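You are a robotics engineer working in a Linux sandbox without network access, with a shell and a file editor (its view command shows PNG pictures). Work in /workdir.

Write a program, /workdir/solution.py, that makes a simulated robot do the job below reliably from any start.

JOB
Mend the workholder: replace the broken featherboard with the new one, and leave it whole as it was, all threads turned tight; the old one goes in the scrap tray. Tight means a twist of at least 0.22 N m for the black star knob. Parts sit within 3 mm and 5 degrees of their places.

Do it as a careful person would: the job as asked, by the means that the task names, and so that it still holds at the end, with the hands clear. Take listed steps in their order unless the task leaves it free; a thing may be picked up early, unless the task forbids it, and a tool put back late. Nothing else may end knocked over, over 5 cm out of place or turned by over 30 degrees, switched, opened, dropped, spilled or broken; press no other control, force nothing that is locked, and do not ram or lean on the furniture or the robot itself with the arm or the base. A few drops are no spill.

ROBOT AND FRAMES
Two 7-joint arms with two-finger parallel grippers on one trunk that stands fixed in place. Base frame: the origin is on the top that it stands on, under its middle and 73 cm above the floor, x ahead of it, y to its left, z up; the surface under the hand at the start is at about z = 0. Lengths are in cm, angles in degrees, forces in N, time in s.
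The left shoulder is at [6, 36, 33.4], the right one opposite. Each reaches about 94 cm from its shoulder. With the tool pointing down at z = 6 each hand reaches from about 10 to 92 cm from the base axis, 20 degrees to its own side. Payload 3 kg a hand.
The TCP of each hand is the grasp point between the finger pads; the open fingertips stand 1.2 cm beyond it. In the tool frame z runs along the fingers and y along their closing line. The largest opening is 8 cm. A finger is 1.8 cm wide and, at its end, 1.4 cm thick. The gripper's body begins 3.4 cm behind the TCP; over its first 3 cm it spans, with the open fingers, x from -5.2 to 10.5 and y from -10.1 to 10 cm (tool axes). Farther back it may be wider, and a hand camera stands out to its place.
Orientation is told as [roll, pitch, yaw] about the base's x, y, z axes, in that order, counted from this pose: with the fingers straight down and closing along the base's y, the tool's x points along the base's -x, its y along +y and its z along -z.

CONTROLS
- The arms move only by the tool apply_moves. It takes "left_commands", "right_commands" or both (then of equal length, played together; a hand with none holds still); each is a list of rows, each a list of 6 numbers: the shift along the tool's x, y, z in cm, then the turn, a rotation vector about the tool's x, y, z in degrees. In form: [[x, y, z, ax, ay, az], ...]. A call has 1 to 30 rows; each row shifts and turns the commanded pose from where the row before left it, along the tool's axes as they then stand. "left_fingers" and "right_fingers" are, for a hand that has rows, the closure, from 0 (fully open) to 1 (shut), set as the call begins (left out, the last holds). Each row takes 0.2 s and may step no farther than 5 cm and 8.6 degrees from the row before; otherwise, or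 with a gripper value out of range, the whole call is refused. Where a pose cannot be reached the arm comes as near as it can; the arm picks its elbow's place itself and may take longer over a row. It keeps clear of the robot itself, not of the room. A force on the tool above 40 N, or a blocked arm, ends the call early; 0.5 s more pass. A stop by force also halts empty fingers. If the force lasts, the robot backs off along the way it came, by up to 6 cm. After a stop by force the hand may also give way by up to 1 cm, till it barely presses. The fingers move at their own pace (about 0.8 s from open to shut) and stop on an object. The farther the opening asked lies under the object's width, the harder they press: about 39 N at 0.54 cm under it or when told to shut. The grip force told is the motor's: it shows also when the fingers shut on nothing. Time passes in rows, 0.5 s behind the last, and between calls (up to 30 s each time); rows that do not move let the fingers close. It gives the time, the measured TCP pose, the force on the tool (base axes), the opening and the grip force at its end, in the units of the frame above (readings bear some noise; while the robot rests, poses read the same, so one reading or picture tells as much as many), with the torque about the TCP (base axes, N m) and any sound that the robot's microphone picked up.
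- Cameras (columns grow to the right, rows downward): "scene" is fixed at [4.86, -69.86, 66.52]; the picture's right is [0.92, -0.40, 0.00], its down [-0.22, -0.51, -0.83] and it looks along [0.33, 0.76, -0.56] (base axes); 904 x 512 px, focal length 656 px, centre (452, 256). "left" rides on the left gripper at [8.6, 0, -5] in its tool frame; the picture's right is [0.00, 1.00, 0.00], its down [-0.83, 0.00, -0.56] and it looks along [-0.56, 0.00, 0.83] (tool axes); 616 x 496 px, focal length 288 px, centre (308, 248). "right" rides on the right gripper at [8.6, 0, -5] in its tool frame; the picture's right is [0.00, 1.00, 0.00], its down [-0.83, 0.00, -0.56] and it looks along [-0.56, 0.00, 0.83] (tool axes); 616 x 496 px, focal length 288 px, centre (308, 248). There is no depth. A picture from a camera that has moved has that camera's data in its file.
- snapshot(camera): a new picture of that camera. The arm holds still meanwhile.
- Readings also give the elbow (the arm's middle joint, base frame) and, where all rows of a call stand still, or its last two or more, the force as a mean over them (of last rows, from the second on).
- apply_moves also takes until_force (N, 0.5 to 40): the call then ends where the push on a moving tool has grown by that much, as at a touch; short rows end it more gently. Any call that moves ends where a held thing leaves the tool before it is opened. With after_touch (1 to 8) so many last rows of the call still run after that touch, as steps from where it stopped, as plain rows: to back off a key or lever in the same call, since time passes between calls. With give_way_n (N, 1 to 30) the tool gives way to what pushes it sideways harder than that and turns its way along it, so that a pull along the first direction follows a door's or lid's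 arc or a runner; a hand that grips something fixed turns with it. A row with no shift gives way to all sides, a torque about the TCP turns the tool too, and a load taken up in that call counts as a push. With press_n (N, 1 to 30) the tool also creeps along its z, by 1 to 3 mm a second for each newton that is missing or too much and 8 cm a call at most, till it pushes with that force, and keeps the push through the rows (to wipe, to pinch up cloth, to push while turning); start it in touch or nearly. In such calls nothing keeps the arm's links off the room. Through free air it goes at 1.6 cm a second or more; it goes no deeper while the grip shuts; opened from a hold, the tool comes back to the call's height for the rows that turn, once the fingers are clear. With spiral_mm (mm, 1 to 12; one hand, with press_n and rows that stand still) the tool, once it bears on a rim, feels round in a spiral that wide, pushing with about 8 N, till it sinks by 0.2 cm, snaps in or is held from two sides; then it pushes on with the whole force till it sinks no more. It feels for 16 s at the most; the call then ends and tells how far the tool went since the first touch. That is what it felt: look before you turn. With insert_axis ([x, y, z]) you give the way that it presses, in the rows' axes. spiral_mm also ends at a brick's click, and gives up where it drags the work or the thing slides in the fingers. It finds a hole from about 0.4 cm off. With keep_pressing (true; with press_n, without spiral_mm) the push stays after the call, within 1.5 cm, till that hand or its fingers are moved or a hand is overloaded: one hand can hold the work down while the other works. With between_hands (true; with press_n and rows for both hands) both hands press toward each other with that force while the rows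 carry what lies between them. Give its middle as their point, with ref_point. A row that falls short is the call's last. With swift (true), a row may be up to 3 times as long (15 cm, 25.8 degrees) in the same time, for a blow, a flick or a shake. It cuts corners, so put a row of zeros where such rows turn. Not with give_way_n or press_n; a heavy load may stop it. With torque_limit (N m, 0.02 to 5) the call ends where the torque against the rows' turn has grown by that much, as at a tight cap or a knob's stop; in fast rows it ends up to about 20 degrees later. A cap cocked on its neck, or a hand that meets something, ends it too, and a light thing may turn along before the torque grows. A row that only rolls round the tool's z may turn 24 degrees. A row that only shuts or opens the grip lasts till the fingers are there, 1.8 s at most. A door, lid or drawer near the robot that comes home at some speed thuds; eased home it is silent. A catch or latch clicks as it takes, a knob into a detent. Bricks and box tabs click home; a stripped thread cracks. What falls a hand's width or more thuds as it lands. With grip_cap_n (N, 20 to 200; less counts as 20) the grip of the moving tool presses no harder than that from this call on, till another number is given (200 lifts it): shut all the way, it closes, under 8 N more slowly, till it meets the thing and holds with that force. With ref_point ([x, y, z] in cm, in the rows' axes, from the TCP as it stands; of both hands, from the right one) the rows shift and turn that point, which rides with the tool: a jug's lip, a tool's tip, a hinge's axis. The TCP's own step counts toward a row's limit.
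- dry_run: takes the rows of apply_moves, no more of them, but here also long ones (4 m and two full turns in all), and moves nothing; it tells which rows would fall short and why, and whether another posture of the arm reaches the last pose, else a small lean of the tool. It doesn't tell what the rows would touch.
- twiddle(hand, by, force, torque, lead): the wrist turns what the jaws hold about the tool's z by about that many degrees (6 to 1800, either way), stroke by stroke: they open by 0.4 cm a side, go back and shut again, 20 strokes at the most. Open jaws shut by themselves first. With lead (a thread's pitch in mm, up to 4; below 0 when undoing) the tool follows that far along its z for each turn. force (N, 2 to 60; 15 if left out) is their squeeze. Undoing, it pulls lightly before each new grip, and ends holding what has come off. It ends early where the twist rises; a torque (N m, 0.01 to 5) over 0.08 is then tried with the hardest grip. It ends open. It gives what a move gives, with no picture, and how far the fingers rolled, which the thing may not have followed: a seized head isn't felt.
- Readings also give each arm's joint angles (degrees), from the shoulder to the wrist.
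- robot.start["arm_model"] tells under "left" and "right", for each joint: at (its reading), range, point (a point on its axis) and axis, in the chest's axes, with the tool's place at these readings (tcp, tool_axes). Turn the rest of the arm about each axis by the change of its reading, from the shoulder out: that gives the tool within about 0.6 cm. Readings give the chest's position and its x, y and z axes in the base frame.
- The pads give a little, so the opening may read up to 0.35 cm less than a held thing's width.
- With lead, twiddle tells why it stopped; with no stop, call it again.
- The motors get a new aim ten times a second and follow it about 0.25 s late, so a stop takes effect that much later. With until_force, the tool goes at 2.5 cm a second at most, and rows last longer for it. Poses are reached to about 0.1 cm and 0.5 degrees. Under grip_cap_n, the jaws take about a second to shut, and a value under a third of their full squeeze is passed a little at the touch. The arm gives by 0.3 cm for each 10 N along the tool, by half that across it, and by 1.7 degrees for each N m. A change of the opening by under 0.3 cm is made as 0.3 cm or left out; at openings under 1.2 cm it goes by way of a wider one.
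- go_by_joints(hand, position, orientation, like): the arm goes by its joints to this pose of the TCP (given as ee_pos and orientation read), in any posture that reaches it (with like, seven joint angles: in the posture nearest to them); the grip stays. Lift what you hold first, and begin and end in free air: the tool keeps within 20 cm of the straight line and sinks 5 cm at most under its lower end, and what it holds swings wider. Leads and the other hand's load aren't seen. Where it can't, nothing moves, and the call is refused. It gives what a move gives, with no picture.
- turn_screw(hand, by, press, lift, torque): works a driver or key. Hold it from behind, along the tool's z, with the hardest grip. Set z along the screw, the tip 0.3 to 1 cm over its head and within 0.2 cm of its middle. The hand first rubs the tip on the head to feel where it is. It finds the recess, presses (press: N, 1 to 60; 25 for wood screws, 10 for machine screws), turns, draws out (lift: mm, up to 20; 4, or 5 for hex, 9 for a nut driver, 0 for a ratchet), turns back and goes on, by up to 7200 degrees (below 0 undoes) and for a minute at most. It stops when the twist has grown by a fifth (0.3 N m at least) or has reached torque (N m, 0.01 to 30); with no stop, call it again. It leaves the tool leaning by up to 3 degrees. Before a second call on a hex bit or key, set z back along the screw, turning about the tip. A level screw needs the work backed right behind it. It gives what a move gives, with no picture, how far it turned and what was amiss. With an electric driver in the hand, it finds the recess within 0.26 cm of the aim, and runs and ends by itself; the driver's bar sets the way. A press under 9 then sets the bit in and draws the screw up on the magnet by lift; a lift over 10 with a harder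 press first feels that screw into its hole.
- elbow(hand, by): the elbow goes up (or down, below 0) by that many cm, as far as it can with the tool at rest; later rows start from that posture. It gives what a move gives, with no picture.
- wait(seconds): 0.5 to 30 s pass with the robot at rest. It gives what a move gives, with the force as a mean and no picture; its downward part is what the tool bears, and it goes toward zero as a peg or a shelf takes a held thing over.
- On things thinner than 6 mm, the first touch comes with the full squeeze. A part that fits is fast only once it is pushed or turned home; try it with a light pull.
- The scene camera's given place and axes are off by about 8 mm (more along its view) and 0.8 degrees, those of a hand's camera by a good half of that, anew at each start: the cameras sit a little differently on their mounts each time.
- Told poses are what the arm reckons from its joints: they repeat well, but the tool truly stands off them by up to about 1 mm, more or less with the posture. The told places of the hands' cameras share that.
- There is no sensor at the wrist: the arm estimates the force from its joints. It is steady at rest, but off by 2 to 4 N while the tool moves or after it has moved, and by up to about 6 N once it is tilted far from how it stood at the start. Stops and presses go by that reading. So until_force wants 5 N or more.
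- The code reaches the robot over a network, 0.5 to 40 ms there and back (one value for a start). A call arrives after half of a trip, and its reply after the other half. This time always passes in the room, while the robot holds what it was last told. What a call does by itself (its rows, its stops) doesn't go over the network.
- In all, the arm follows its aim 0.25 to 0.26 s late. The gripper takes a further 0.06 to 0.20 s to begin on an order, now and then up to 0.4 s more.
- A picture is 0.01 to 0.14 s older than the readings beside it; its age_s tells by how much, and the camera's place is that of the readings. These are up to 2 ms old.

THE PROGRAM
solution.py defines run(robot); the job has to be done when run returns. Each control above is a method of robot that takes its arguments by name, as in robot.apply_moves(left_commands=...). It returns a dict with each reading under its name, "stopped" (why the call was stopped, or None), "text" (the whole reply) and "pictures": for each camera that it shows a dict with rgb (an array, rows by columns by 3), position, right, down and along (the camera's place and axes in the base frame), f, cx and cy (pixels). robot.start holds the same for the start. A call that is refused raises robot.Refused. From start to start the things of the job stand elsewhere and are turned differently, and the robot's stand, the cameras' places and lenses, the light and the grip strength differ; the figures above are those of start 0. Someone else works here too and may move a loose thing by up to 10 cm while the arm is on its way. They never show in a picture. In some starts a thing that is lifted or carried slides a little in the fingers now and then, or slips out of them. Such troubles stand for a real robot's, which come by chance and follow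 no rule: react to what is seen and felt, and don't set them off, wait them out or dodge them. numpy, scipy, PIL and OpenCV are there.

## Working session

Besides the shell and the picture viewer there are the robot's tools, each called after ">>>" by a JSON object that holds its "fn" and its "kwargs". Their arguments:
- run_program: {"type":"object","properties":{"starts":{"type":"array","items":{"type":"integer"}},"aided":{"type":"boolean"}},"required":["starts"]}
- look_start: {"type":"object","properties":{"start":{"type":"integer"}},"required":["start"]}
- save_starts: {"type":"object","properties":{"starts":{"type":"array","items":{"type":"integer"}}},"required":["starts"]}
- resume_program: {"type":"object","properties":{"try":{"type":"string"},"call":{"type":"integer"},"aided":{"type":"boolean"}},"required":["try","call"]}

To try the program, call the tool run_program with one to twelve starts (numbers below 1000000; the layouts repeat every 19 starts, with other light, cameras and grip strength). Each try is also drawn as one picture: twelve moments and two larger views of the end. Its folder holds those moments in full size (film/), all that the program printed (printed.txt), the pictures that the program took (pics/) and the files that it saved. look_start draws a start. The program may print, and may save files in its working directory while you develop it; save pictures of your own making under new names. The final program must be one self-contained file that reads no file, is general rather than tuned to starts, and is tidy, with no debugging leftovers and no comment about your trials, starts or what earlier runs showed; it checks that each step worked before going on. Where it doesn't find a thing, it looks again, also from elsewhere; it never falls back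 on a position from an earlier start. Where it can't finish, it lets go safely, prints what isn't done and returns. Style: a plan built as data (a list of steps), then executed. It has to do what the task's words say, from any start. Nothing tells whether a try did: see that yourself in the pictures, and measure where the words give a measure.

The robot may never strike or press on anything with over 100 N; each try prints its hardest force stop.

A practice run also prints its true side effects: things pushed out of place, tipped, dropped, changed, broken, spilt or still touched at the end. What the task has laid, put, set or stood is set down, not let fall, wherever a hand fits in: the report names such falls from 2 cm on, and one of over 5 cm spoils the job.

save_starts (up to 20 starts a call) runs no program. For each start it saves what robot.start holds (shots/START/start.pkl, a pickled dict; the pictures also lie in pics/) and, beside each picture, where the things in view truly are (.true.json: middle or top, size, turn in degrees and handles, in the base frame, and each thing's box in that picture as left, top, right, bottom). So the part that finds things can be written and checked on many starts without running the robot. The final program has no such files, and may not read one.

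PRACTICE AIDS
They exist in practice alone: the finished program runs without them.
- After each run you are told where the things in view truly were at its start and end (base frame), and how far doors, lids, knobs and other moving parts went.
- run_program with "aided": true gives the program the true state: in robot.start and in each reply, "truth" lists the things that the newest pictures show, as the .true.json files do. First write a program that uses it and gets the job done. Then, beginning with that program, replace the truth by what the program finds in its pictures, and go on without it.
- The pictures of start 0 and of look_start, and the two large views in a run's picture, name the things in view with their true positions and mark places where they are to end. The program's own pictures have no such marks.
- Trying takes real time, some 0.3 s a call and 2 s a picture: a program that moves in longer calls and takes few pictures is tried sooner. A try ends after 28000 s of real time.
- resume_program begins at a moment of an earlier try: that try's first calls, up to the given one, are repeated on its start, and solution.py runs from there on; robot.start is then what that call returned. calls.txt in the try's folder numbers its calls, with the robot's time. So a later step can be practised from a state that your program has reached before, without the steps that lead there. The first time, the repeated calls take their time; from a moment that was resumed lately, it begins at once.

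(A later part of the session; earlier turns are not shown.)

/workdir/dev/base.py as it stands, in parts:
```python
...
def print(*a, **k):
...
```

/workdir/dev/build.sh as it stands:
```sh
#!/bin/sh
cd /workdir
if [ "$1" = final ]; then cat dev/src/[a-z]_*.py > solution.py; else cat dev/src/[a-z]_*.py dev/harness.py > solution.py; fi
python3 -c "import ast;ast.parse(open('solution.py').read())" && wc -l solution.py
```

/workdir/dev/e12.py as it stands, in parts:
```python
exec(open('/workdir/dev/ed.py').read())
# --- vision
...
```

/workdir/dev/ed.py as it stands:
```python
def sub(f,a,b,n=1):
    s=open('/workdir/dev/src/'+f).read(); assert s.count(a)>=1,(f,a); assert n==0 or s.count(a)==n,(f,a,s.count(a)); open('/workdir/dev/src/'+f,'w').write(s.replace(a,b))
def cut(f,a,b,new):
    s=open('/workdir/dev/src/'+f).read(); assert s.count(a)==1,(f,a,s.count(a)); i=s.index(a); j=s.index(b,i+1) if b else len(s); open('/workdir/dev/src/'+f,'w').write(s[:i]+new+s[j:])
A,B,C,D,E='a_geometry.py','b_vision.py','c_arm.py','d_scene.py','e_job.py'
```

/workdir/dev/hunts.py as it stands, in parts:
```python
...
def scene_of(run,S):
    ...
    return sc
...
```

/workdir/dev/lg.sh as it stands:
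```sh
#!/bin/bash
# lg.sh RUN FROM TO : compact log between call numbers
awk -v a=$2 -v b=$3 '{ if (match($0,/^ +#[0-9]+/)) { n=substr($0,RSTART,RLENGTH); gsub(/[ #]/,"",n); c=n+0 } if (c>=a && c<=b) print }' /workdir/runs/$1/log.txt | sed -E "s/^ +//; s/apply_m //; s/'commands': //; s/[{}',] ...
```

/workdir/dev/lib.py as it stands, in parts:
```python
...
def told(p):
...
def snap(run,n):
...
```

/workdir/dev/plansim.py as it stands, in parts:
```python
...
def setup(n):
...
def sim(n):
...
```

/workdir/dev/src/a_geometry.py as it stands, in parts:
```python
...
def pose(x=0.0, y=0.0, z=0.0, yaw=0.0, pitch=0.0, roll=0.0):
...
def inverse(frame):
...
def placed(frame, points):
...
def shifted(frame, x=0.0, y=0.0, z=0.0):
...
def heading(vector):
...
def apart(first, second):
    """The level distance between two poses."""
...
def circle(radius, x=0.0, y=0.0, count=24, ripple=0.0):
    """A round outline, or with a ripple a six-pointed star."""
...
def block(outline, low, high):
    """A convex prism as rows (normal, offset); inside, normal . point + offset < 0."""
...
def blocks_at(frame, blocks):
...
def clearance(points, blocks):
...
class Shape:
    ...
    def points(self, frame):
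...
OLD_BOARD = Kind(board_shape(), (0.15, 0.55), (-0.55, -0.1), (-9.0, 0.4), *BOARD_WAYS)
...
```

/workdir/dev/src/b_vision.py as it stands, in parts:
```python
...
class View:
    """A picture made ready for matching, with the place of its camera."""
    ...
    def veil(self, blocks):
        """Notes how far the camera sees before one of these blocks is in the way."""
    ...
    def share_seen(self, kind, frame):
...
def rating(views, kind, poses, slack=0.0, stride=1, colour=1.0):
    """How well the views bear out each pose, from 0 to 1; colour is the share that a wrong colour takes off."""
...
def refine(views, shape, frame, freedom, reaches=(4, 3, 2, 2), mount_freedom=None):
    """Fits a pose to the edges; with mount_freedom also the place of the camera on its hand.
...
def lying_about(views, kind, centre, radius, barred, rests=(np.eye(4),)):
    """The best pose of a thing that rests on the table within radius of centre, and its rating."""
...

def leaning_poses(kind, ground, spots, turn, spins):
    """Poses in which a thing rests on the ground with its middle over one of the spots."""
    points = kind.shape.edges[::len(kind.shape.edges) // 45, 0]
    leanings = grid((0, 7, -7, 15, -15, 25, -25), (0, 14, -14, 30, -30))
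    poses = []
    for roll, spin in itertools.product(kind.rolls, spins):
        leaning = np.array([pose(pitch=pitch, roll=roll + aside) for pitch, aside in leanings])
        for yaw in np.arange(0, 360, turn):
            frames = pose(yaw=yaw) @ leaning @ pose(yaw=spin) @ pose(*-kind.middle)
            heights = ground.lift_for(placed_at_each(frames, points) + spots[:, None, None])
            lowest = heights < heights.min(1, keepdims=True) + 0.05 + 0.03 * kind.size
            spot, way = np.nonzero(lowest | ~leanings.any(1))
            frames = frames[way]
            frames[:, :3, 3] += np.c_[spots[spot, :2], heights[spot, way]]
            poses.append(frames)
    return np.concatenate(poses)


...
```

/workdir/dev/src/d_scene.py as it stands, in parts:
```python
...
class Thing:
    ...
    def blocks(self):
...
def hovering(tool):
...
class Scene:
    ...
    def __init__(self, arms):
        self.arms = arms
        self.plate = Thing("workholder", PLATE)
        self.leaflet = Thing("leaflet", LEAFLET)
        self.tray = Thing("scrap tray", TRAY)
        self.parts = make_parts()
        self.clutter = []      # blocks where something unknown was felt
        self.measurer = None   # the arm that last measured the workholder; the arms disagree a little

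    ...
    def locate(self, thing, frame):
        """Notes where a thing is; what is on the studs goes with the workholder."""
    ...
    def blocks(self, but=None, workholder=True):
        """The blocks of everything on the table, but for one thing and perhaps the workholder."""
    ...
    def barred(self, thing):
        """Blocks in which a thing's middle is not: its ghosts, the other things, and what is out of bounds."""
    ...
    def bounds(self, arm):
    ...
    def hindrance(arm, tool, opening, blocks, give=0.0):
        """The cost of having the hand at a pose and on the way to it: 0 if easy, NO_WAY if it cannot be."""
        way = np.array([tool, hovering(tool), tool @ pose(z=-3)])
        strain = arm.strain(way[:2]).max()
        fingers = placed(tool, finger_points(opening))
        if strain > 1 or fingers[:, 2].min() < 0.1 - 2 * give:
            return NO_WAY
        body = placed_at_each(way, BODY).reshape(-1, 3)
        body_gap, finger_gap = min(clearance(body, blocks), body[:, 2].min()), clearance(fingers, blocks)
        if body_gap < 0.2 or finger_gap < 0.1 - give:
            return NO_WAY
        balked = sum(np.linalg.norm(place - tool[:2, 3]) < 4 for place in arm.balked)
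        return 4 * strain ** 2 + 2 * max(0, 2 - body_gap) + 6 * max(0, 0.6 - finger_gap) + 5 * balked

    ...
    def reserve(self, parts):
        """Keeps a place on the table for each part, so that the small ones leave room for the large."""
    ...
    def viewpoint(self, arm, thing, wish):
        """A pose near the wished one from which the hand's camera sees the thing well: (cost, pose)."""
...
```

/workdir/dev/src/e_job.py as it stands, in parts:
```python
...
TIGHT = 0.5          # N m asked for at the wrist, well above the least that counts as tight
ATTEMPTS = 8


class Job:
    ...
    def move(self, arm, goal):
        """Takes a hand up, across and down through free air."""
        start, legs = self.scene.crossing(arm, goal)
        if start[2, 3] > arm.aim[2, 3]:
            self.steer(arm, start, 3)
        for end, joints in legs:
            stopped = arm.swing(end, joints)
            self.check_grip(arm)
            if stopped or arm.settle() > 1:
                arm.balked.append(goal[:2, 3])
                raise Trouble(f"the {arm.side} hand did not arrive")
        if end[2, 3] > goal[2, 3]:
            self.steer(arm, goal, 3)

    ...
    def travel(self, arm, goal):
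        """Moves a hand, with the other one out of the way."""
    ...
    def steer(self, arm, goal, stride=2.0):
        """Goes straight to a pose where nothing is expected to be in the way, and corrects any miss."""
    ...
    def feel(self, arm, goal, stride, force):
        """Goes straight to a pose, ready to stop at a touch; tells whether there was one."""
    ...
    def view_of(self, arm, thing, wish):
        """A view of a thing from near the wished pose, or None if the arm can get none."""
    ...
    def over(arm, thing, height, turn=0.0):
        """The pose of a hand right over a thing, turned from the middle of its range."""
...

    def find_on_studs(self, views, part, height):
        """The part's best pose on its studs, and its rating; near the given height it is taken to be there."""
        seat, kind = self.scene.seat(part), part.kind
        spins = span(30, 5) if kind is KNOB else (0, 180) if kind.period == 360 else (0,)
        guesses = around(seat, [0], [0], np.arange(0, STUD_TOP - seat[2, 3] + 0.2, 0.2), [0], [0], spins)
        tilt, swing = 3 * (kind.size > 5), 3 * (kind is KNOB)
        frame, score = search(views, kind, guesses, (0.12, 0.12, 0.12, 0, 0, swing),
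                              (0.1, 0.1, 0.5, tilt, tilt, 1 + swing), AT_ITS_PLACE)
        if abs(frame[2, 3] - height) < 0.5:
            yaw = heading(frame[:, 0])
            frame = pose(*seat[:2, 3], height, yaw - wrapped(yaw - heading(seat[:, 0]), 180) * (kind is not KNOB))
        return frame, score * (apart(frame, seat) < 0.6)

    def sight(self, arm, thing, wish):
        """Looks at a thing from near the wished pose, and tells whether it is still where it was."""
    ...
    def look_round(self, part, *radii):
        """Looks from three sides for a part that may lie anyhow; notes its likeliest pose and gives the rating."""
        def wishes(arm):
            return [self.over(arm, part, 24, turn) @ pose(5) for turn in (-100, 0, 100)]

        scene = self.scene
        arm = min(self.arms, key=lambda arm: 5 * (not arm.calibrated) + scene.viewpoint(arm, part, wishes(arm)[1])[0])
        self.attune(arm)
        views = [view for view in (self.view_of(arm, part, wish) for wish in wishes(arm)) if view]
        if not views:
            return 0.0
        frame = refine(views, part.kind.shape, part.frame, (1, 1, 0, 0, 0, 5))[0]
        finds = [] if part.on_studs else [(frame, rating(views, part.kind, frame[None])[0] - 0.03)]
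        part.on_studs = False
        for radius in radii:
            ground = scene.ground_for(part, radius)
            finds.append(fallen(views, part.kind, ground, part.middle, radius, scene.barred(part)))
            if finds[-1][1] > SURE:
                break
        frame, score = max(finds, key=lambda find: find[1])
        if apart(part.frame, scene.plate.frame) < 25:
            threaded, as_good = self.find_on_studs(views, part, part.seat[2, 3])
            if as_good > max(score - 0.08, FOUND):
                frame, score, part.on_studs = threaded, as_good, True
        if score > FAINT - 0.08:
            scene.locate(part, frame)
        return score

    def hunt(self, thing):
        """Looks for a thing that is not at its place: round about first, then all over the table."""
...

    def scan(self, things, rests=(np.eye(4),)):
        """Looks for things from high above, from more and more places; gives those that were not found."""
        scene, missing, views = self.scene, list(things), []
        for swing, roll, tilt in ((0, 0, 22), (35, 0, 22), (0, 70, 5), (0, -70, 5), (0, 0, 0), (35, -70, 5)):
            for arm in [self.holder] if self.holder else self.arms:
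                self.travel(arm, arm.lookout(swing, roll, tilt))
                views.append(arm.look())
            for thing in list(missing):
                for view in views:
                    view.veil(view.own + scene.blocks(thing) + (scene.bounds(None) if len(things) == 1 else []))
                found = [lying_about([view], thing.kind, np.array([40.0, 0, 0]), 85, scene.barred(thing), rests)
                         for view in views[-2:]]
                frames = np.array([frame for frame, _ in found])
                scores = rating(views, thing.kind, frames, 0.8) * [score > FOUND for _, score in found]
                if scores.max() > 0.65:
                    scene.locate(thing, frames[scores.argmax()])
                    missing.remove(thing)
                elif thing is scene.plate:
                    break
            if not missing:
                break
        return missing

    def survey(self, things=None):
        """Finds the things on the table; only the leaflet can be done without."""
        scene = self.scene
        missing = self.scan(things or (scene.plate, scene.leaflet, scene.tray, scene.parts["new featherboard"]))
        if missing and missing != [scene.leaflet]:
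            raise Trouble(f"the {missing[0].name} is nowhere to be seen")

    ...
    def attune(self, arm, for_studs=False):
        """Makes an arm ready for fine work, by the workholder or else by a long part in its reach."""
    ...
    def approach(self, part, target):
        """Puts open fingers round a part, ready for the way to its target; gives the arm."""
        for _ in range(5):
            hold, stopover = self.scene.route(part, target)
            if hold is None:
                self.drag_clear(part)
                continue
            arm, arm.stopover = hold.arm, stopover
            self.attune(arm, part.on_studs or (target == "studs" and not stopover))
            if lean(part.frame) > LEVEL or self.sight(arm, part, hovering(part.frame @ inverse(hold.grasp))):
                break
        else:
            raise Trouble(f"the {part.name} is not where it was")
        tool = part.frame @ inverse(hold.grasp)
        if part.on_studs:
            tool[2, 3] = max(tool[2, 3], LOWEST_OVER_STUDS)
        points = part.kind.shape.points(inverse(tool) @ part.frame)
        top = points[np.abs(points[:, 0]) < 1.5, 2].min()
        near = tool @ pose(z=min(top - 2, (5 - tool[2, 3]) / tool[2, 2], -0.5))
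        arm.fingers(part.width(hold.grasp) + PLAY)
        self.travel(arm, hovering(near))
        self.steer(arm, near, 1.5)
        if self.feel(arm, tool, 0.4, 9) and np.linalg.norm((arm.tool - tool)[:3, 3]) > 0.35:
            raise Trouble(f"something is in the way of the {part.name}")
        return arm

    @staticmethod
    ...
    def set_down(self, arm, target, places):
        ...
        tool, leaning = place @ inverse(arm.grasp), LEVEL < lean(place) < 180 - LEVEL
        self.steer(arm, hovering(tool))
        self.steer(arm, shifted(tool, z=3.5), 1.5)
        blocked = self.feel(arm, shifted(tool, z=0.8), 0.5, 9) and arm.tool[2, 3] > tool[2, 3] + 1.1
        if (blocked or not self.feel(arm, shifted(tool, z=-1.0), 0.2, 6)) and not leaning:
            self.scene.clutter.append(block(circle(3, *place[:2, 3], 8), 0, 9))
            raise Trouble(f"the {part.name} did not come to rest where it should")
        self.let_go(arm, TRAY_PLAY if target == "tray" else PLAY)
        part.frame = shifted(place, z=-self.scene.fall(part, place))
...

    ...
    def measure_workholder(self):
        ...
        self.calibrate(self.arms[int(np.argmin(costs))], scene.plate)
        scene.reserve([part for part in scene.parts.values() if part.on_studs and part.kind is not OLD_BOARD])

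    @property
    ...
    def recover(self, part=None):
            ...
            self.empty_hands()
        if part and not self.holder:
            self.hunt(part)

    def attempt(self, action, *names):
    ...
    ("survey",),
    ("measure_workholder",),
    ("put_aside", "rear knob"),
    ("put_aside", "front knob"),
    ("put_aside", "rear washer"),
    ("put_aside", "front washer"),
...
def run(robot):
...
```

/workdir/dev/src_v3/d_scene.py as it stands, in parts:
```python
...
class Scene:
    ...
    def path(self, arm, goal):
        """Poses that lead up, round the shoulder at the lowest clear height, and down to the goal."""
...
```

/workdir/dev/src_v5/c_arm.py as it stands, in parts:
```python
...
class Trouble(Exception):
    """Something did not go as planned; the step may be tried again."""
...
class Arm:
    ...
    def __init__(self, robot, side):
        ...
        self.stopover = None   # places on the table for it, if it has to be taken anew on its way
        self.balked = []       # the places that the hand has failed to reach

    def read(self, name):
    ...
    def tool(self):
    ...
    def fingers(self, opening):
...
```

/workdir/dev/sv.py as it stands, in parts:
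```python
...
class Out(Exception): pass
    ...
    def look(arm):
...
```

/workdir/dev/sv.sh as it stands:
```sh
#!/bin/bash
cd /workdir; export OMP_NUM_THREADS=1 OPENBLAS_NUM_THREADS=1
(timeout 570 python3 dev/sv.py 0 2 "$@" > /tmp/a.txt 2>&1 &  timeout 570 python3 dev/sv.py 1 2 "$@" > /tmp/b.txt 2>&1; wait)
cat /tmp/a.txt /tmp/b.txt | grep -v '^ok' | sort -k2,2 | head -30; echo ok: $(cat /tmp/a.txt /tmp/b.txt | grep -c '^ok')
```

```bash
cd /workdir && cat > dev/sv2.py <<'EOF'
# margins of the survey: true finds against the best false ones
exec(open("/workdir/dev/hunts.py").read().split("\nif __name__")[0])
def test(run):
    S=[snap(run,n) for n in (0,1,2)]; sc=scene_of(run,S); V=[]
    for s in S[:2]:
        p=s['pic']; v=View(p,told(p)); v.rgb=p['rgb']; v.own=blocks_at(told(p)@inverse(s['lens']),fingers(8)); V.append(v)
    things=[sc.plate,sc.leaflet,sc.tray,sc.parts['new featherboard']]; F=[t.frame for t in things]
    txt=open(f'/workdir/runs/{run}/log.txt').read(); T={}
    for m in re.finditer(r'      T ([a-z ]+) (\S+) (\S+) (\S+) (\S+) ',txt): T.setdefault(m[1],[float(m[i]) for i in (2,3,4,5)])
    if run=='023_start20': F[3]=pose(31.85,-27.3,0,-103)
    if run=='023_start23': F[1]=pose(44.9,-12.9,0,-135)
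    for t in things+list(sc.parts.values()): t.frame=None
    out=[]
    for t,f in zip(things,F):
        for v in V: v.veil(v.own+sc.blocks(t))
        def rate(g,own): return '%.2f/%.2f/%.2f'%(own,rating(V,t.kind,g[None],0.8)[0],max(v.share_seen(t.kind,g) for v in V))
        bar=sc.barred(t)+[block(circle(9,*placed(f,t.kind.middle)[:2],8),-1,100)]
        g,s=max((lying_about([v],t.kind,np.array([40.,0,0]),85,bar) for v in V),key=lambda x:x[1])
        out.append(rate(f,max(rating([v],t.kind,refine([v],t.kind.shape,f,(1,1,0,0,0,5),(6,4,3,2))[0][None])[0] for v in V))+' '+rate(g,s)+'@%.0f,%.0f'%tuple((inverse(F[0])@g)[:2,3])); sc.locate(t,f)
    print(run[1:3]+run[9:],*out,sep=' | ',flush=True)
runs=[d.split('/')[-1] for p in sys.argv[3:] for d in sorted(glob.glob(f'/workdir/runs/{p}')) if os.path.exists(d+'/s002.pkl') and '== attempt survey' in open(d+'/log.txt').read(200)]
for r in runs[int(sys.argv[1])::int(sys.argv[2])]: test(r)
EOF
export OMP_NUM_THREADS=1 OPENBLAS_NUM_THREADS=1; (timeout 570 python3 dev/sv2.py 0 2 '023*' '012*' '016*' > /tmp/a.txt 2>&1 &  timeout 570 python3 dev/sv2.py 1 2 '023*' '012*' '016*' > /tmp/b.txt 2>&1; wait); cat /tmp/a.txt /tmp/b.txt | sed 's/0\././g; s/1\.00/1/g'
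```

```text
2320 | .81/.89/1 .54/.18/1@7,53 | .87/.96/.65 .73/.83/.55@-51,-17 | .80/.95/1 .58/.44/1@-22,-18 | .98/.89/1 .70/.63/1@37,-7
2323 | .88/.96/1 .48/.54/1@9,-0 | .75/.96/1 .64/.89/.50@-11,32 | .90/.98/1 .45/.44/1@-32,3 | .98/.99/1 .59/.75/.57@-0,-39
2328 | .89/.95/1 .51/.46/1@21,33 | .76/.92/1 .68/.56/.57@-35,37 | .89/.96/1 .48/.71/.69@-16,-51 | .97/.96/1 .57/.62/1@27,15
2331 | .90/.93/1 .50/.59/1@7,30 | .71/.96/.77 .74/.84/.81@-51,11 | .93/.98/1 .42/.57/1@-23,-13 | .97/.98/1 .46/.59/1@4,8
2333 | .78/.81/1 .31/.45/1@1,10 | .83/.98/.66 .65/.67/.59@-5,41 | .91/.98/1 .64/.49/1@-38,-6 | .97/.95/1 .46/.52/.81@16,20
2336 | .86/.87/1 .31/.57/1@7,10 | .93/.98/.68 .65/.68/.77@-8,20 | .93/.95/1 .58/.62/1@-26,8 | .99/.98/1 .67/.77/.75@-16,13
121 | .79/.85/1 .51/.78/.91@13,33 | .87/.97/.71 .66/.74/.78@15,21 | .87/.95/1 .47/.40/1@-22,-19 | .91/.92/1 .52/.68/1@25,-3
1212 | .86/.93/1 .57/.49/1@5,23 | .74/.98/.78 .65/.83/.62@8,22 | .92/.98/1 .44/.59/1@-22,-12 | .98/.97/1 .51/.54/1@7,9
1216 | .88/.92/1 .47/.55/1@-6,33 | .78/.98/.73 .65/.66/.67@4,33 | .66/.82/1 .52/.46/1@-30,-21 | .98/.98/1 .58/.73/1@20,-12
122 | .85/.95/1 .38/.45/1@0,10 | .91/.97/.80 .68/.87/.78@12,28 | .71/.96/1 .48/.71/.69@37,-51 | .96/.99/1 .62/.81/.78@13,-61
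124 | .88/.81/1 .40/.48/1@-10,32 | .72/.92/1 .92/.50/.95@8,7 | .86/.94/1 .44/.68/.89@-32,-50 | .92/.87/1 .59/.66/1@8,-17
126 | .84/.95/1 .40/.32/1@-15,27 | .87/.97/.72 .73/.72/.70@-1,24 | .90/.97/1 .39/.64/.84@-15,19 | .98/.99/1 .00/.69/1@37,-0
161 | .77/.85/1 .56/.58/1@-9,31 | .87/.98/.71 .59/.94/.65@4,29 | .87/.94/1 .47/.40/1@-22,-19 | .91/.93/1 .53/.68/1@25,-3
1613 | .85/.93/1 .57/.70/1@11,15 | .74/.94/.86 .67/.73/1@5,24 | .86/.99/1 .62/.84/.75@59,-52 | .96/.99/1 .46/.72/.69@34,-68
164 | .89/.81/1 .38/.46/1@-10,32 | .71/.93/1 .93/.56/.89@1,6 | .86/.95/1 .43/.67/.90@-32,-50 | .91/.88/1 .58/.79/.78@-17,18
2321 | .89/.95/1 .39/.58/1@13,21 | .91/.98/.78 .60/.60/1@23,13 | .75/.97/1 .51/.66/.68@9,-57 | .97/.94/1 .61/.70/.75@15,-64
2326 | .83/.92/1 .43/.44/.72@30,46 | .67/.94/.86 .64/.82/.58@13,28 | .79/.97/1 .53/.73/.61@22,-58 | .97/.99/1 .51/.65/.54@72,-36
2330 | .88/.93/1 .50/.49/1@26,25 | .74/.92/.78 .63/.89/.55@-10,21 | .80/.81/1 .42/.36/1@11,-52 | .99/.97/1 .51/.75/1@15,-15
2332 | .84/.92/1 .35/.54/1@7,10 | .77/.96/.88 .69/.63/.85@4,25 | .95/.99/1 .53/.66/.85@30,-57 | .96/.96/1 .75/.67/1@34,-28
2335 | .90/.84/1 .39/.53/1@7,10 | .80/.97/.72 .58/.40/.71@-8,34 | .90/.94/1 .61/.50/1@-33,-7 | .97/.95/1 .57/.67/1@30,-13
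2337 | .81/.92/1 .41/.54/1@7,9 | .85/.98/.68 .65/.56/.74@0,5 | .87/.97/1 .47/.58/1@-28,-15 | .96/.99/1 .44/.59/1@9,-16
1211 | .84/.82/1 .50/.42/1@10,-3 | .84/.98/.78 .65/.96/.53@-11,22 | .84/.92/1 .45/.68/.58@54,-51 | .98/.97/1 .60/.78/.58@83,6
1213 | .86/.93/1 .54/.72/1@10,15 | .75/.95/.86 .67/.73/1@5,24 | .86/.99/1 .57/.77/.79@30,-57 | .96/.99/1 .53/.70/.51@76,-42
1217 | .87/.88/1 .36/.59/1@7,9 | .85/.97/.69 .64/.66/.78@-9,20 | .92/.98/1 .51/.54/1@-26,8 | .97/.95/1 .55/.52/1@36,-22
123 | .86/.95/1 .37/.46/1@33,4 | .75/.97/.71 .80/.85/.76@-9,9 | .86/.98/1 .72/.48/1@-32,-15 | .99/.99/1 .49/.45/1@6,9
125 | .85/.94/1 .44/.57/.70@19,54 | .88/.97/.72 .65/.88/.54@8,25 | .85/.97/1 .50/.68/.78@34,-52 | .97/.99/1 .58/.73/.78@9,-66
129 | .92/.96/1 .35/.39/.92@-11,47 | .77/.97/1 .80/.80/.55@-36,36 | .92/.98/1 .45/.76/1@-27,-52 | .94/.97/1 .58/.69/.57@46,-40
1612 | .88/.94/1 .56/.47/1@5,23 | .73/.98/.78 .64/.83/.62@8,22 | .92/.98/1 .49/.47/1@-23,6 | .97/.97/1 .50/.54/1@7,9
162 | .87/.95/1 .39/.47/1@-0,9 | .92/.98/.80 .66/.86/.78@12,28 | .71/.96/1 .48/.74/.65@38,-51 | .96/.99/1 .61/.76/.67@12,-64
167 | .86/.93/1 .64/.57/1@-5,33 | .77/.98/.86 .60/.49/.73@12,35 | .87/.98/1 .55/.68/.60@22,-55 | .94/.99/1 .61/.62/1@34,-19
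```

```bash
cd /workdir && W=175 Q=1 dev/lg.sh 023_start21 118 148 | grep -v "^search\|^T [^b]\|snap" | cut -c1-175 | awk 'NR<=12 || /TROUBLE|REFUSED|^#14[3-7]|route|\?\?/'; echo;  W=160 dev/lg.sh 023_start21 272 281 | grep -v "^search\|snap"
```

```text
#118 r 5 uf: 8 t248.8 [35.4 21.54 10.33] [-0.6 0 -131] F [-1.9 -7.3 0.6] w 4 q [24 45 43 103 -39 48 -143] STOP r4 touch
#119 r 1 t249.5 [35.4 21.54 10.33] [-0.5 0 -131.2] F [-2.2 -4.1 -0.2] w 4 q [24 45 43 103 -39 48 -142] 
#120 r 1 fingers: 0.35 t250.9 [35.41 21.54 10.34] [-0.5 0 -131.1] F [0.8 -2 -0.1] w 5.21 q [24 45 43 103 -39 48 -142] 
#121 r 12 t253.8 [35.59 21.69 10.28] [0 -0.1 -12.5] F [-0.2 -2.4 0.3] w 5.21 q [62 35 0 105 -0 41 76] 
#122 r 1 fingers: 1 t254.9 [35.55 21.57 10.27] [-0.1 0 -12] F [-2.2 -5.5 1.4] w 4.03 q [62 34 1 105 -1 41 75] 
#123 r 11 t257.6 [35.41 21.53 10.39] [0.1 -0.4 -131.4] F [-4.3 -4.9 0.8] w 4.03 q [24 45 43 103 -40 49 -142] 
#124 r 5 uf: 8 t259.2 [35.57 21.55 11.1] [0.2 0.1 -131.4] F [-0.1 -1.4 0.4] Mz -0.31 w 4 q [24 44 44 103 -39 49 -142] 
#125 r 5 uf: 25 t260.7 [35.61 21.63 13.52] [0.2 0.1 -131.5] F [0.9 -1.1 -1.2] w 4 q [23 42 45 103 -38 51 -143] 
#126 r 2 t262.2 [35.59 21.62 17] [0.2 0 -131.4] F [-0.2 0.4 -0.3] w 4 q [21 39 48 103 -35 54 -144] 
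#127 go_by_j r position: [19.69 -5.28 17] like: [66 -19 -0 167 0 31 -25] t265.7 [19.71 -5.26 16.95] [0.3 -0.2 90.8] F [-0.8 -1.2 0.7] w 4 q [65 -19 1 167 1 32 -26] 
#128 r 2 t266.7 [19.65 -5.27 13.52] [-0.1 -0.6 90.9] F [-0.1 -2.9 0.7] w 4 q [65 -12 2 168 1 23 -26] 
T black star knob 19.7 -5.5 12.7 -137 0
!! TROUBLE in set_down right table  : the front knob cannot go to the table as it is held
!! TROUBLE in set_down right table  : the front knob cannot go to the table as it is held
#143 go_by_j r position: [50.27 -12.59 24] like: [28 -1 -0 134 0 47 60] t308.1 [50.3 -12.58 24.01] [-0.1 0 -31.8] F [-0.2 -2.5 0.6] Mz 0 w 5.3 q [23 -1 5 134 0 47 60] 
> route rear washer table ((right 0 ([0 0 1.35] -90 0.0)) None)
#145 r 5 t328.6 [50.25 -12.6 38.04] [-0.1 -0.1 -31.7] F [-0.5 -0.9 -0.3] w 5.3 q [28 -10 0 123 -0 67 60] 
!! REFUSED go_by_joints it found no way there; nothing moved
#146 r 30 t335.1 [45.96 28.94 38.17] [-0.5 0 176.5] F [1 -1.1 -0.8] w 5.3 q [54 55 16 27 -13 98 -116] 
!! TROUBLE in sight right rear washer  : the right hand did not arrive
#147 go_by_j r position: [39.83 22.17 38] like: [60 21 0 82 -0 76 -151] t338.5 [39.85 22.16 38.03] [-0.1 0.2 -149.4] F [0 -0.6 -0.9] w 5.3 q [57 21 3 82 -1 76 -150] 

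> remeasure right  ([35.54 25.62 -0] -90 0.0)
#273 go_by_j r position: [35.67 -17.39 13.5] like: [32 -9 -0 165 0 24 2] t622.6 [35.67 -17.43 13.5] [0.3 -0.1 30.2] F [1 -2.2 -0.1] w 5.27 
> sight right spacer  (True ([35.67 -17.53 0] -150 0.0))
#275 r 1 fingers: 0.34 t626.7 [35.68 -17.39 13.5] [0.2 0 30.3] F [1 -2.2 0] w 5.27 
#276 r 6 t628.4 [35.65 -17.52 4.96] [-0.2 0.1 29.8] F [0.6 -1.4 -0.1] w 5.27 
#277 r 9 uf: 9 t630.8 [35.67 -17.51 1.57] [-0.2 0 29.8] F [0.3 -1.1 0] w 5.27 
#278 r 1 fingers: 1 t631.9 [35.66 -17.51 1.57] [-0.2 0 29.8] F [0.4 -1.1 0] w 0 
!! TROUBLE in take spacer studs : the fingers did not get the spacer or not it alone
#279 r 1 fingers: 0.84 t632.8 [35.66 -17.51 1.57] [-0.2 0 29.8] F [0.4 -1.1 0] w 1.3 
#280 r 5 t634.3 [35.66 -17.56 13.46] [-0.2 0 29.8] F [1.4 -0.8 -0.8] Mz -0.34 w 1.3 
#281 go_by_j r position: [40.66 -17.8 24] like: [28 -19 0 154 -0 45 -149] t639.7 [40.67 -17.77 23.98] [-0.2 0 177] F [-0.5 -1.6 -1.5] w 1.3 
```

```bash
cd /workdir && W=150 Q=1 dev/lg.sh 023_start21 129 141 | grep -v "^T [^b]\|snap\|^search" | head -22;  dev/lg.sh 023_start21 274 284 | grep "^T w\|look_round"; grep -n "REFUSED" -B3 -A2 runs/023_start30/log.txt | sed -E "s/[{}',]//g; s/\.0([] ])/\1/g; s/ +/ /g; s/ F \[.* q/ q/" | cut -c1-190; W=175 dev/lg.sh 023_start23 246 250 | grep -v "^search\|snap"; W=175 dev/lg.sh 023_start35 311 319 | grep -v "^search\|snap" | grep -v "^T [^o]"
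```

```text
T black star knob 19.7 -5.5 12.7 -137 0
> look_in_hand right ([-0.13 -0.01 1.93] [-47 -3.8 -173.4] 30.4)
!! TROUBLE in set_down right table  : the front knob cannot go to the table as it is held
!! TROUBLE in set_down right table  : the front knob cannot go to the table as it is held
#130 r 6 t273.6 [19.69 -5.32 29.99] [0 -0.5 90.8] F [-1.4 -0.9 0.3] w 4 q [65 -37 1 158 1 58 -26] 
#131 go_by_j r position: [53.51 -15.33 30] like: [24 -3 -0 127 -0 55 23] t275.5 [53.56 -15.36 29.99] [0 -0.5 1] F [-0.8 -1.3 -0.5] w 4 q [25 -3 -2 127
#132 r 6 t277.2 [53.55 -15.33 13.47] [0 -0.5 1.1] F [-0.6 -2.3 0.4] w 4 q [24 14 -1 134 0 32 22] 
#133 r 30 uf: 7 t283.8 [53.6 -15.34 4.5] [-0.3 -0.7 1.1] F [0.8 -1.8 -0.1] w 4 q [24 26 -1 133 -0 20 23] 
#134 r 15 uf: 7 t286.2 [53.7 -15.29 2.19] [-0.3 -0.8 1.1] F [-0.3 -0.2 0.3] w 4 q [24 30 -1 131 -0 18 23] STOP r10 touch
#135 r 1 fingers: 0.34 t287.5 [53.67 -15.34 2.19] [-0.3 -0.8 1.1] F [-0.6 -0.3 0] w 5.3 q [24 30 -1 132 -0 18 23] 
#136 r 5 t289 [53.57 -15.34 13.49] [-0.3 -0.8 1.1] F [-0.4 -1.5 0] w 5.3 q [24 14 -1 134 -1 32 23] 
#137 r 6 t291.1 [53.62 -15.26 30.01] [-0.3 -0.8 1.1] F [1.6 -2.2 -1.1] w 5.3 q [24 -3 -0 127 -1 55 23] 
#138 go_by_j r position: [59.42 -16.25 30] like: [20 5 0 117 -0 58 -148] t295.8 [59.45 -16.28 29.97] [0.1 -0.1 168.2] F [-1.3 -0.7 -1.3] w 5.3 q [19 6
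#139 r 2 t296.7 [59.41 -16.21 24.06] [0 -0.1 168.1] F [0 -1.6 -1.2] w 5.3 q [19 10 1 120 -0 50 -148] 
T black star knob 53.6 -15.4 1.4 133 0
#141 go_by_j r position: [52.67 -19.87 24] like: [19 -2 0 136 -0 46 -49] t302.3 [52.67 -19.87 24.03] [-0.3 -0.1 68.2] F [0.3 -1 -2.4] w 5.3 q [20 -2 -
T walnut spacer 35.9 -24.7 1 -150 0
333- #234 go_by_j r position: [27 24.87 19] like: [71 25 -0 105 -0 49 -46] t478.2 [26.99 24.82 18.96] [-0.2 0 117.3] q [68 25 3 105 -2 49 -45] 
334- #235 snap s027
335- search ([31.13 32.19 -0.73] 159.4 0.1) 0.97
336:!! REFUSED go_by_joints it found no way there; nothing moved
337- #236 apply_m r commands: 12 t484 [27.95 28.39 19.01] [0 0 167.5] q [53 33 21 95 -14 54 -88] 
338- #237 snap s028
--
341- #239 snap s029
342- search ([30.86 32.43 -0.67] 159.3 0.6) 0.99
343- > calibrate right new featherboard (([30.85 32.17 -0] 159.5 0.0) [0.24 0.41 -0.52 -0.12 0.04 -0.2]) cpu 14.3
344:!! REFUSED go_by_joints it found no way there; nothing moved
345- #240 apply_m r commands: 12 t495.2 [30.83 32.16 13.55] [0.2 -0.1 159.6] q [60 45 14 82 -12 55 -84] 
346- #241 snap s030
#246 r 6 t555.8 [9.5 11.99 5.01] [0 -0.1 -129.3] F [0.5 -1.9 -1.1] w 6.7 
#247 r 9 uf: 9 t558.1 [9.41 12.09 1.74] [-0.1 -0.2 -129.3] F [-0.6 -0.4 -0.1] w 6.7 
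#248 r 1 fingers: 1 t559.8 [9.42 12.08 1.76] [0 -0.2 -128.8] F [-0.9 -1.4 3.1] w 5.37 
#249 r 10 t562.3 [9.37 12.06 13.55] [0 -0.2 -128.9] F [-1.7 -1.9 -1.8] Mz -0.31 w 5.37 
#250 go_by_j r position: [25.42 3.5 13.5] like: [64 3 -0 149 -0 27 18] t564.4 [13.62 10.44 13.35] [0.2 0.1 -172] F [-0.8 0.3 -1.5] w 0.52 STOP stopped (right hand): the held t
!! TROUBLE in slide_on right : the new fb left the fingers
> sight left orange fb  (True ([24.49 -1.71 -0] -89.3 0.0))
#312 l 1 fingers: 0.16 t654.6 [24.52 -1.64 13.45] [0.2 0.2 -89.9] F [0.9 -1.4 1.2] w 6.75 
#313 l 6 t656.3 [24.51 -1.71 5.06] [-0.1 -0.1 -89.5] F [-0.6 -0.6 1.2] w 6.75 
#314 l 10 uf: 9 t658.6 [24.49 -1.72 2.64] [0 -0.1 -89.4] F [0 0.5 0.9] w 6.75 STOP r9 touch
!! TROUBLE in take orange fb studs : something is in the way of the orange fb
#315 l 1 fingers: 0 t659.6 [24.5 -1.71 2.64] [0 0 -89.5] F [0.3 1 -1] w 8 
#316 l 5 t661.3 [24.46 -1.65 13.46] [0 -0.1 -89.4] F [-0.2 -0.3 1] w 8 
#317 go_by_j l position: [28.84 -7.63 24] like: [62 -2 -0 136 0 46 -148] t665.1 [28.84 -7.63 24.06] [-0.1 0 149.2] F [-0.6 -2.1 -0.8] w 8 
T orange fb 27.4 2.3 0.7 -91 0
#319 go_by_j l position: [26.31 -0.4 24] like: [61 -15 -0 150 0 45 -50] t670.8 [26.29 -0.37 24.01] [-0.1 -0.1 -110.8] F [-0.5 -1.4 1.7] w 8 
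```

```bash
cd /workdir && python3 - <<'EOF'
exec(open('/workdir/dev/ed.py').read())
cut(E,'    def scan(self','    def survey(self','''    def scan(self, things, rests=(np.eye(4),)):
        """Looks for things from high above, from more and more places; gives those that were not found."""
        scene, views, finds = self.scene, [], {thing: [] for thing in things}
        for number, lookout in enumerate(LOOKOUTS):
            for arm in [self.holder] if self.holder else self.arms:
                self.travel(arm, arm.lookout(*lookout))
                views.append(arm.look())
            for thing in list(finds):
                for view in views:
                    view.veil(view.own + scene.blocks(thing))
                nearby = number < 2 and scene.plate.frame is not None
                area = (scene.plate.middle, 45) if nearby else (np.array([40.0, 0, 0]), 85)
                finds[thing] += [lying_about([view], thing.kind, *area, scene.barred(thing), rests)
                                 for view in views[-2:]]
                scores = [borne_out(views, thing.kind, *find) for find in finds[thing]]
                if max(scores) > 0.78 - 0.03 * number:
                    scene.locate(thing, finds.pop(thing)[int(np.argmax(scores))][0])
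                elif thing is scene.plate:
                    break
            if not finds:
                break
        return list(finds)

''')
sub(E,'''ATTEMPTS = 8
''','''ATTEMPTS = 8
LOOKOUTS = ((0, 0, 22), (35, 0, 22), (0, 70, 5), (0, -70, 5), (0, 0, 0), (35, -70, 5))   # swing, roll and tilt
''')
sub(B,'''def leaning_poses(''','''def borne_out(views, kind, frame, score):
    """How sure a find from one view is in the light of all; one that is partly hidden in each counts less."""
    seen = max(view.share_seen(kind, frame) for view in views)
    return (score + rating(views, kind, frame[None], 0.8)[0]) / 2 * min(seen / 0.7, 1)


def leaning_poses(''')
cut(E,'''        def wishes(arm):''','''        if not views:
            return 0.0''','''        scene, arm = self.scene, self.watcher(part)
        self.attune(arm)
        wishes = [self.over(arm, part, 24, turn) @ pose(5) for turn in (-100, 0, 100)]
        views = [view for view in (self.view_of(arm, part, wish) for wish in wishes) if view]
''')
sub(E,'''    def find_on_studs(self''','''    def watcher(self, thing):
        """The arm that can best look at a thing."""
        return min(self.arms, key=lambda arm: 5 * (not arm.calibrated)
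                   + self.scene.viewpoint(arm, thing, self.over(arm, thing, 24))[0])

    def find_on_studs(self''')
sub(E,'''        scene.reserve([part for part in scene.parts.values() if part.on_studs and part.kind is not OLD_BOARD])
''','''
    def make_sure_of(self, part):
        arm = self.watcher(part)
        self.sight(arm, part, self.over(arm, part, 24))

    def share_out_table(self):
        self.scene.reserve([part for part in self.scene.parts.values() if part.on_studs and part.kind is not OLD_BOARD])
''')
sub(E,'''    ("measure_workholder",),
''','''    ("measure_workholder",),
    ("make_sure_of", "new featherboard"),
    ("share_out_table",),
''')
# failed approaches and places are shunned
sub(E,'''        self.travel(arm, hovering(near))
        self.steer(arm, near, 1.5)
        if self.feel(arm, tool, 0.4, 9) and np.linalg.norm((arm.tool - tool)[:3, 3]) > 0.35:
            raise Trouble(f"something is in the way of the {part.name}")
''','''        self.travel(arm, hovering(near))
        self.steer(arm, near, 1.5)
        if self.feel(arm, tool, 0.4, 9) and np.linalg.norm((arm.tool - tool)[:3, 3]) > 0.35:
            arm.balked.append(tool)
            raise Trouble(f"something is in the way of the {part.name}")
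''')
sub(E,'arm.balked.append(goal[:2, 3])','arm.balked.append(goal)')
sub(D,'''        balked = sum(np.linalg.norm(place - tool[:2, 3]) < 4 for place in arm.balked)
''','''        balked = sum(apart(failed, tool) < 3 and failed[:, 0] @ tool[:, 0] > 0.9 for failed in arm.balked)
''')
sub(C,'# the places that the hand has failed to reach','# the poses that the hand has failed to reach')
sub(E,'''        self.steer(arm, hovering(tool))
        self.steer(arm, shifted(tool, z=3.5), 1.5)
        blocked = self.feel(arm, shifted(tool, z=0.8), 0.5, 9) and arm.tool[2, 3] > tool[2, 3] + 1.1
        if (blocked or not self.feel(arm, shifted(tool, z=-1.0), 0.2, 6)) and not leaning:
            self.scene.clutter.append(block(circle(3, *place[:2, 3], 8), 0, 9))
            raise Trouble(f"the {part.name} did not come to rest where it should")
''','''        self.scene.doubtful.append(block(circle(3, *place[:2, 3], 8), 0, 9))
        self.steer(arm, hovering(tool))
        self.steer(arm, shifted(tool, z=3.5), 1.5)
        blocked = self.feel(arm, shifted(tool, z=0.8), 0.5, 9) and arm.tool[2, 3] > tool[2, 3] + 1.1
        if (blocked or not self.feel(arm, shifted(tool, z=-1.0), 0.2, 6)) and not leaning:
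            raise Trouble(f"the {part.name} did not come to rest where it should")
        self.scene.doubtful.pop()
''')
sub(D,'''        self.clutter = []      # blocks where something unknown was felt
''','''        self.doubtful = []     # blocks where setting down has not worked
''')
sub(D,'self.clutter','self.doubtful')
sub(E,'''        if part and not self.holder:
            self.hunt(part)
''','''        if part and self.setbacks == 4:
            self.scan([self.scene.leaflet, self.scene.tray])
        if part and not self.holder:
            self.hunt(part)
''')
EOF
dev/sv.sh '023*' '012*' '016*' '022*' '018*'; cat /tmp/a.txt /tmp/b.txt | awk '{print $NF}' | sort -n | tail -1
```

```text
ok: 42
16s
```

```bash
cd /workdir && dev/build.sh && python3 - <<'EOF'
exec(open('/workdir/dev/plansim.py').read().split("\nif __name__")[0])
for n in range(19):
    j=setup(n); sc=j.scene; P=inverse(sc.plate.frame)
    f=lambda F:'%4.0f %4.0f %4.0f'%(*F[:2,3],heading(F[:,0]))
    print('%2d'%n,f(sc.plate.frame),'| L',f(P@sc.leaflet.frame),'| T',f(P@sc.tray.frame),'| N',f(P@sc.parts['new featherboard'].frame@pose(3.4)),'| homes',*['%3.0f %3.0f'%tuple(a.home[:2,3]) for a in j.arms])
EOF
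```

```text
2060 solution.py
 0   40    6  -90 | L    3   26   -2 | T  -29    8  106 | N   21  -20  130 | homes  54  27  64 -25
 1   36    0  -90 | L    4   20    8 | T  -18  -10  105 | N   31   -5  -13 | homes  57  19  52 -27
 2   36   26  -90 | L    7   22  -12 | T  -25    1   90 | N   27   -6 -149 | homes  44  51  53   5
 3   40   -4  -90 | L   -9   24   -3 | T  -28   -6  110 | N   33    0  -21 | homes  64  15  57 -33
 4   26    4 -135 | L   -2   25   -0 | T  -29   -5   60 | N    2  -18 -174 | homes  54  39  48  -7
 5   40   20  -90 | L   -6   23    0 | T  -20   -5  112 | N   35    1   30 | homes  45  49  49   0
 6   40   10  -90 | L    9   23   -4 | T  -22   13   85 | N   32   -2   15 | homes  51  36  54 -15
 7   36   40  -90 | L   -4   24   -1 | T  -25  -14  124 | N   29  -15  140 | homes  45  50  58   1
 8   40   -4  -90 | L    4   20   13 | T  -22  -14   93 | N   23   -6 -106 | homes  60  12  54 -32
 9   32   11 -135 | L   -2   26    2 | T  -31   -3   87 | N   27    9  -85 | homes  50  45  48  -9
10   40   -4  -90 | L   -1   28    0 | T  -22   -0   72 | N   30    3  -68 | homes  54   9  47 -28
11   54   32 -135 | L    7   19   -3 | T  -30   -4  101 | N   17  -20  -66 | homes  43  52  55  11
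12   40   -4  -90 | L   15   25    3 | T  -23   -3   92 | N    6  -14  171 | homes  65  15  50 -27
13   40   46  -90 | L    5   20   -5 | T  -28  -12  102 | N   25  -20  136 | homes  40  47  56   9
14   40    6  -90 | L   -2   26    2 | T  -30   -0   89 | N   19  -16   25 | homes  56  38  67 -11
15   40   26  -90 | L   14   25    0 | T  -30  -10   66 | N   26   -3  121 | homes  33  46  56   1
16   40   -4  -90 | L    5   20    6 | T  -22  -13   90 | N   26  -12  171 | homes  64  14  52 -29
17   40    6  -90 | L    2   19   -2 | T  -27   -1   90 | N   37  -13   56 | homes  50  26  64 -17
18   40   -4  -90 | L    4   23   -1 | T  -24   -7   66 | N   14  -14   19 | homes  55  14  50 -25
```

```bash
cd /workdir && cat > dev/mix.py <<'EOF'
exec(open('/workdir/dev/plansim.py').read().split("\nif __name__")[0])
_setup=setup; BASE=[_setup(n).scene for n in range(19)]
def setup(seed):
    rng=np.random.default_rng(seed); n=int(rng.integers(19))
    while True:
        j=_setup(n); sc=j.scene; W=sc.plate.frame; ok=True
        def rel(get,spin):
            b=BASE[rng.integers(19)]; return W@inverse(b.plate.frame)@get(b)@pose(*rng.uniform(-2,2,2),0,rng.uniform(-spin,spin))
        nb=sc.parts['new featherboard']
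        sc.leaflet.frame=rel(lambda b:b.leaflet.frame,4); sc.tray.frame=rel(lambda b:b.tray.frame,10); nb.frame=rel(lambda b:b.parts['new featherboard'].frame@pose(3.4),180)@pose(-3.4)
        for t in (sc.tray,nb):
            pts=t.kind.shape.points(t.frame)
            ok&=clearance(pts,sc.blocks(t))>2 and clearance(pts,sc.bounds(None))>1 and pts[:,0].min()>2 and (inverse(W)@t.frame)[1,3]<14
        if ok: return j
if __name__=='__main__':
    for s in range(int(sys.argv[1]),int(sys.argv[2]),int(sys.argv[3])): sim(s)
EOF
export OMP_NUM_THREADS=1 OPENBLAS_NUM_THREADS=1; nohup python3 dev/mix.py 100 220 2 > /tmp/mixa.txt 2>&1 &
cd /workdir; export OMP_NUM_THREADS=1 OPENBLAS_NUM_THREADS=1; nohup python3 dev/mix.py 101 220 2 > /tmp/mixb.txt 2>&1 &
sleep 45; cat /tmp/mixa.txt /tmp/mixb.txt
```

```text
100 rk:L0+1 fk:L0+2 rw:L0+2 fw:L0+2 of:L0+2 s:L0+2 bf:L0+3 nf:L3+0 s:L0+0 of:L0+0 fw:L0+0 rw:L0+0 fk:L0+0 rk:L0+0 cpu 13
102 rk:L0+2 fk:L0+2 rw:L0+2 fw:L0+2 of:L0+2 s:L0+2 bf:L0+2 nf:R13+0> nf:R1+0 s:R0+0 of:L0+0 fw:L0+0 rw:L0+0 fk:L0+0 rk:L1+0 cpu 23
101 rk:L0+1 fk:L0+2 rw:L0+2 fw:L0+2 of:L0+1 s:L0+2 bf:L0+3 nf:L1+0> nf:L0+0 s:L0+0 of:L0+0 fw:L0+0 rw:L0+0 fk:L0+0 rk:L0+0 cpu 14
103 rk:L0+1 fk:L0+1 rw:L0+2 fw:L0+2 of:L0+1 s:L0+2 bf:L0+2 nf:L4+4> nf:R6+0 s:L0+0 of:L0+0 fw:L0+0 rw:L0+0 fk:L0+0 rk:L0+0 cpu 15
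105 rk:L0+1 fk:L0+2 rw:L0+2 fw:L0+2 of:L0+1 s:L0+2 bf:L0+3 nf:L1+1> nf:L0+0 s:L0+0 of:L0+0 fw:L0+0 rw:L0+0 fk:L0+0 rk:L0+0 cpu 12
```

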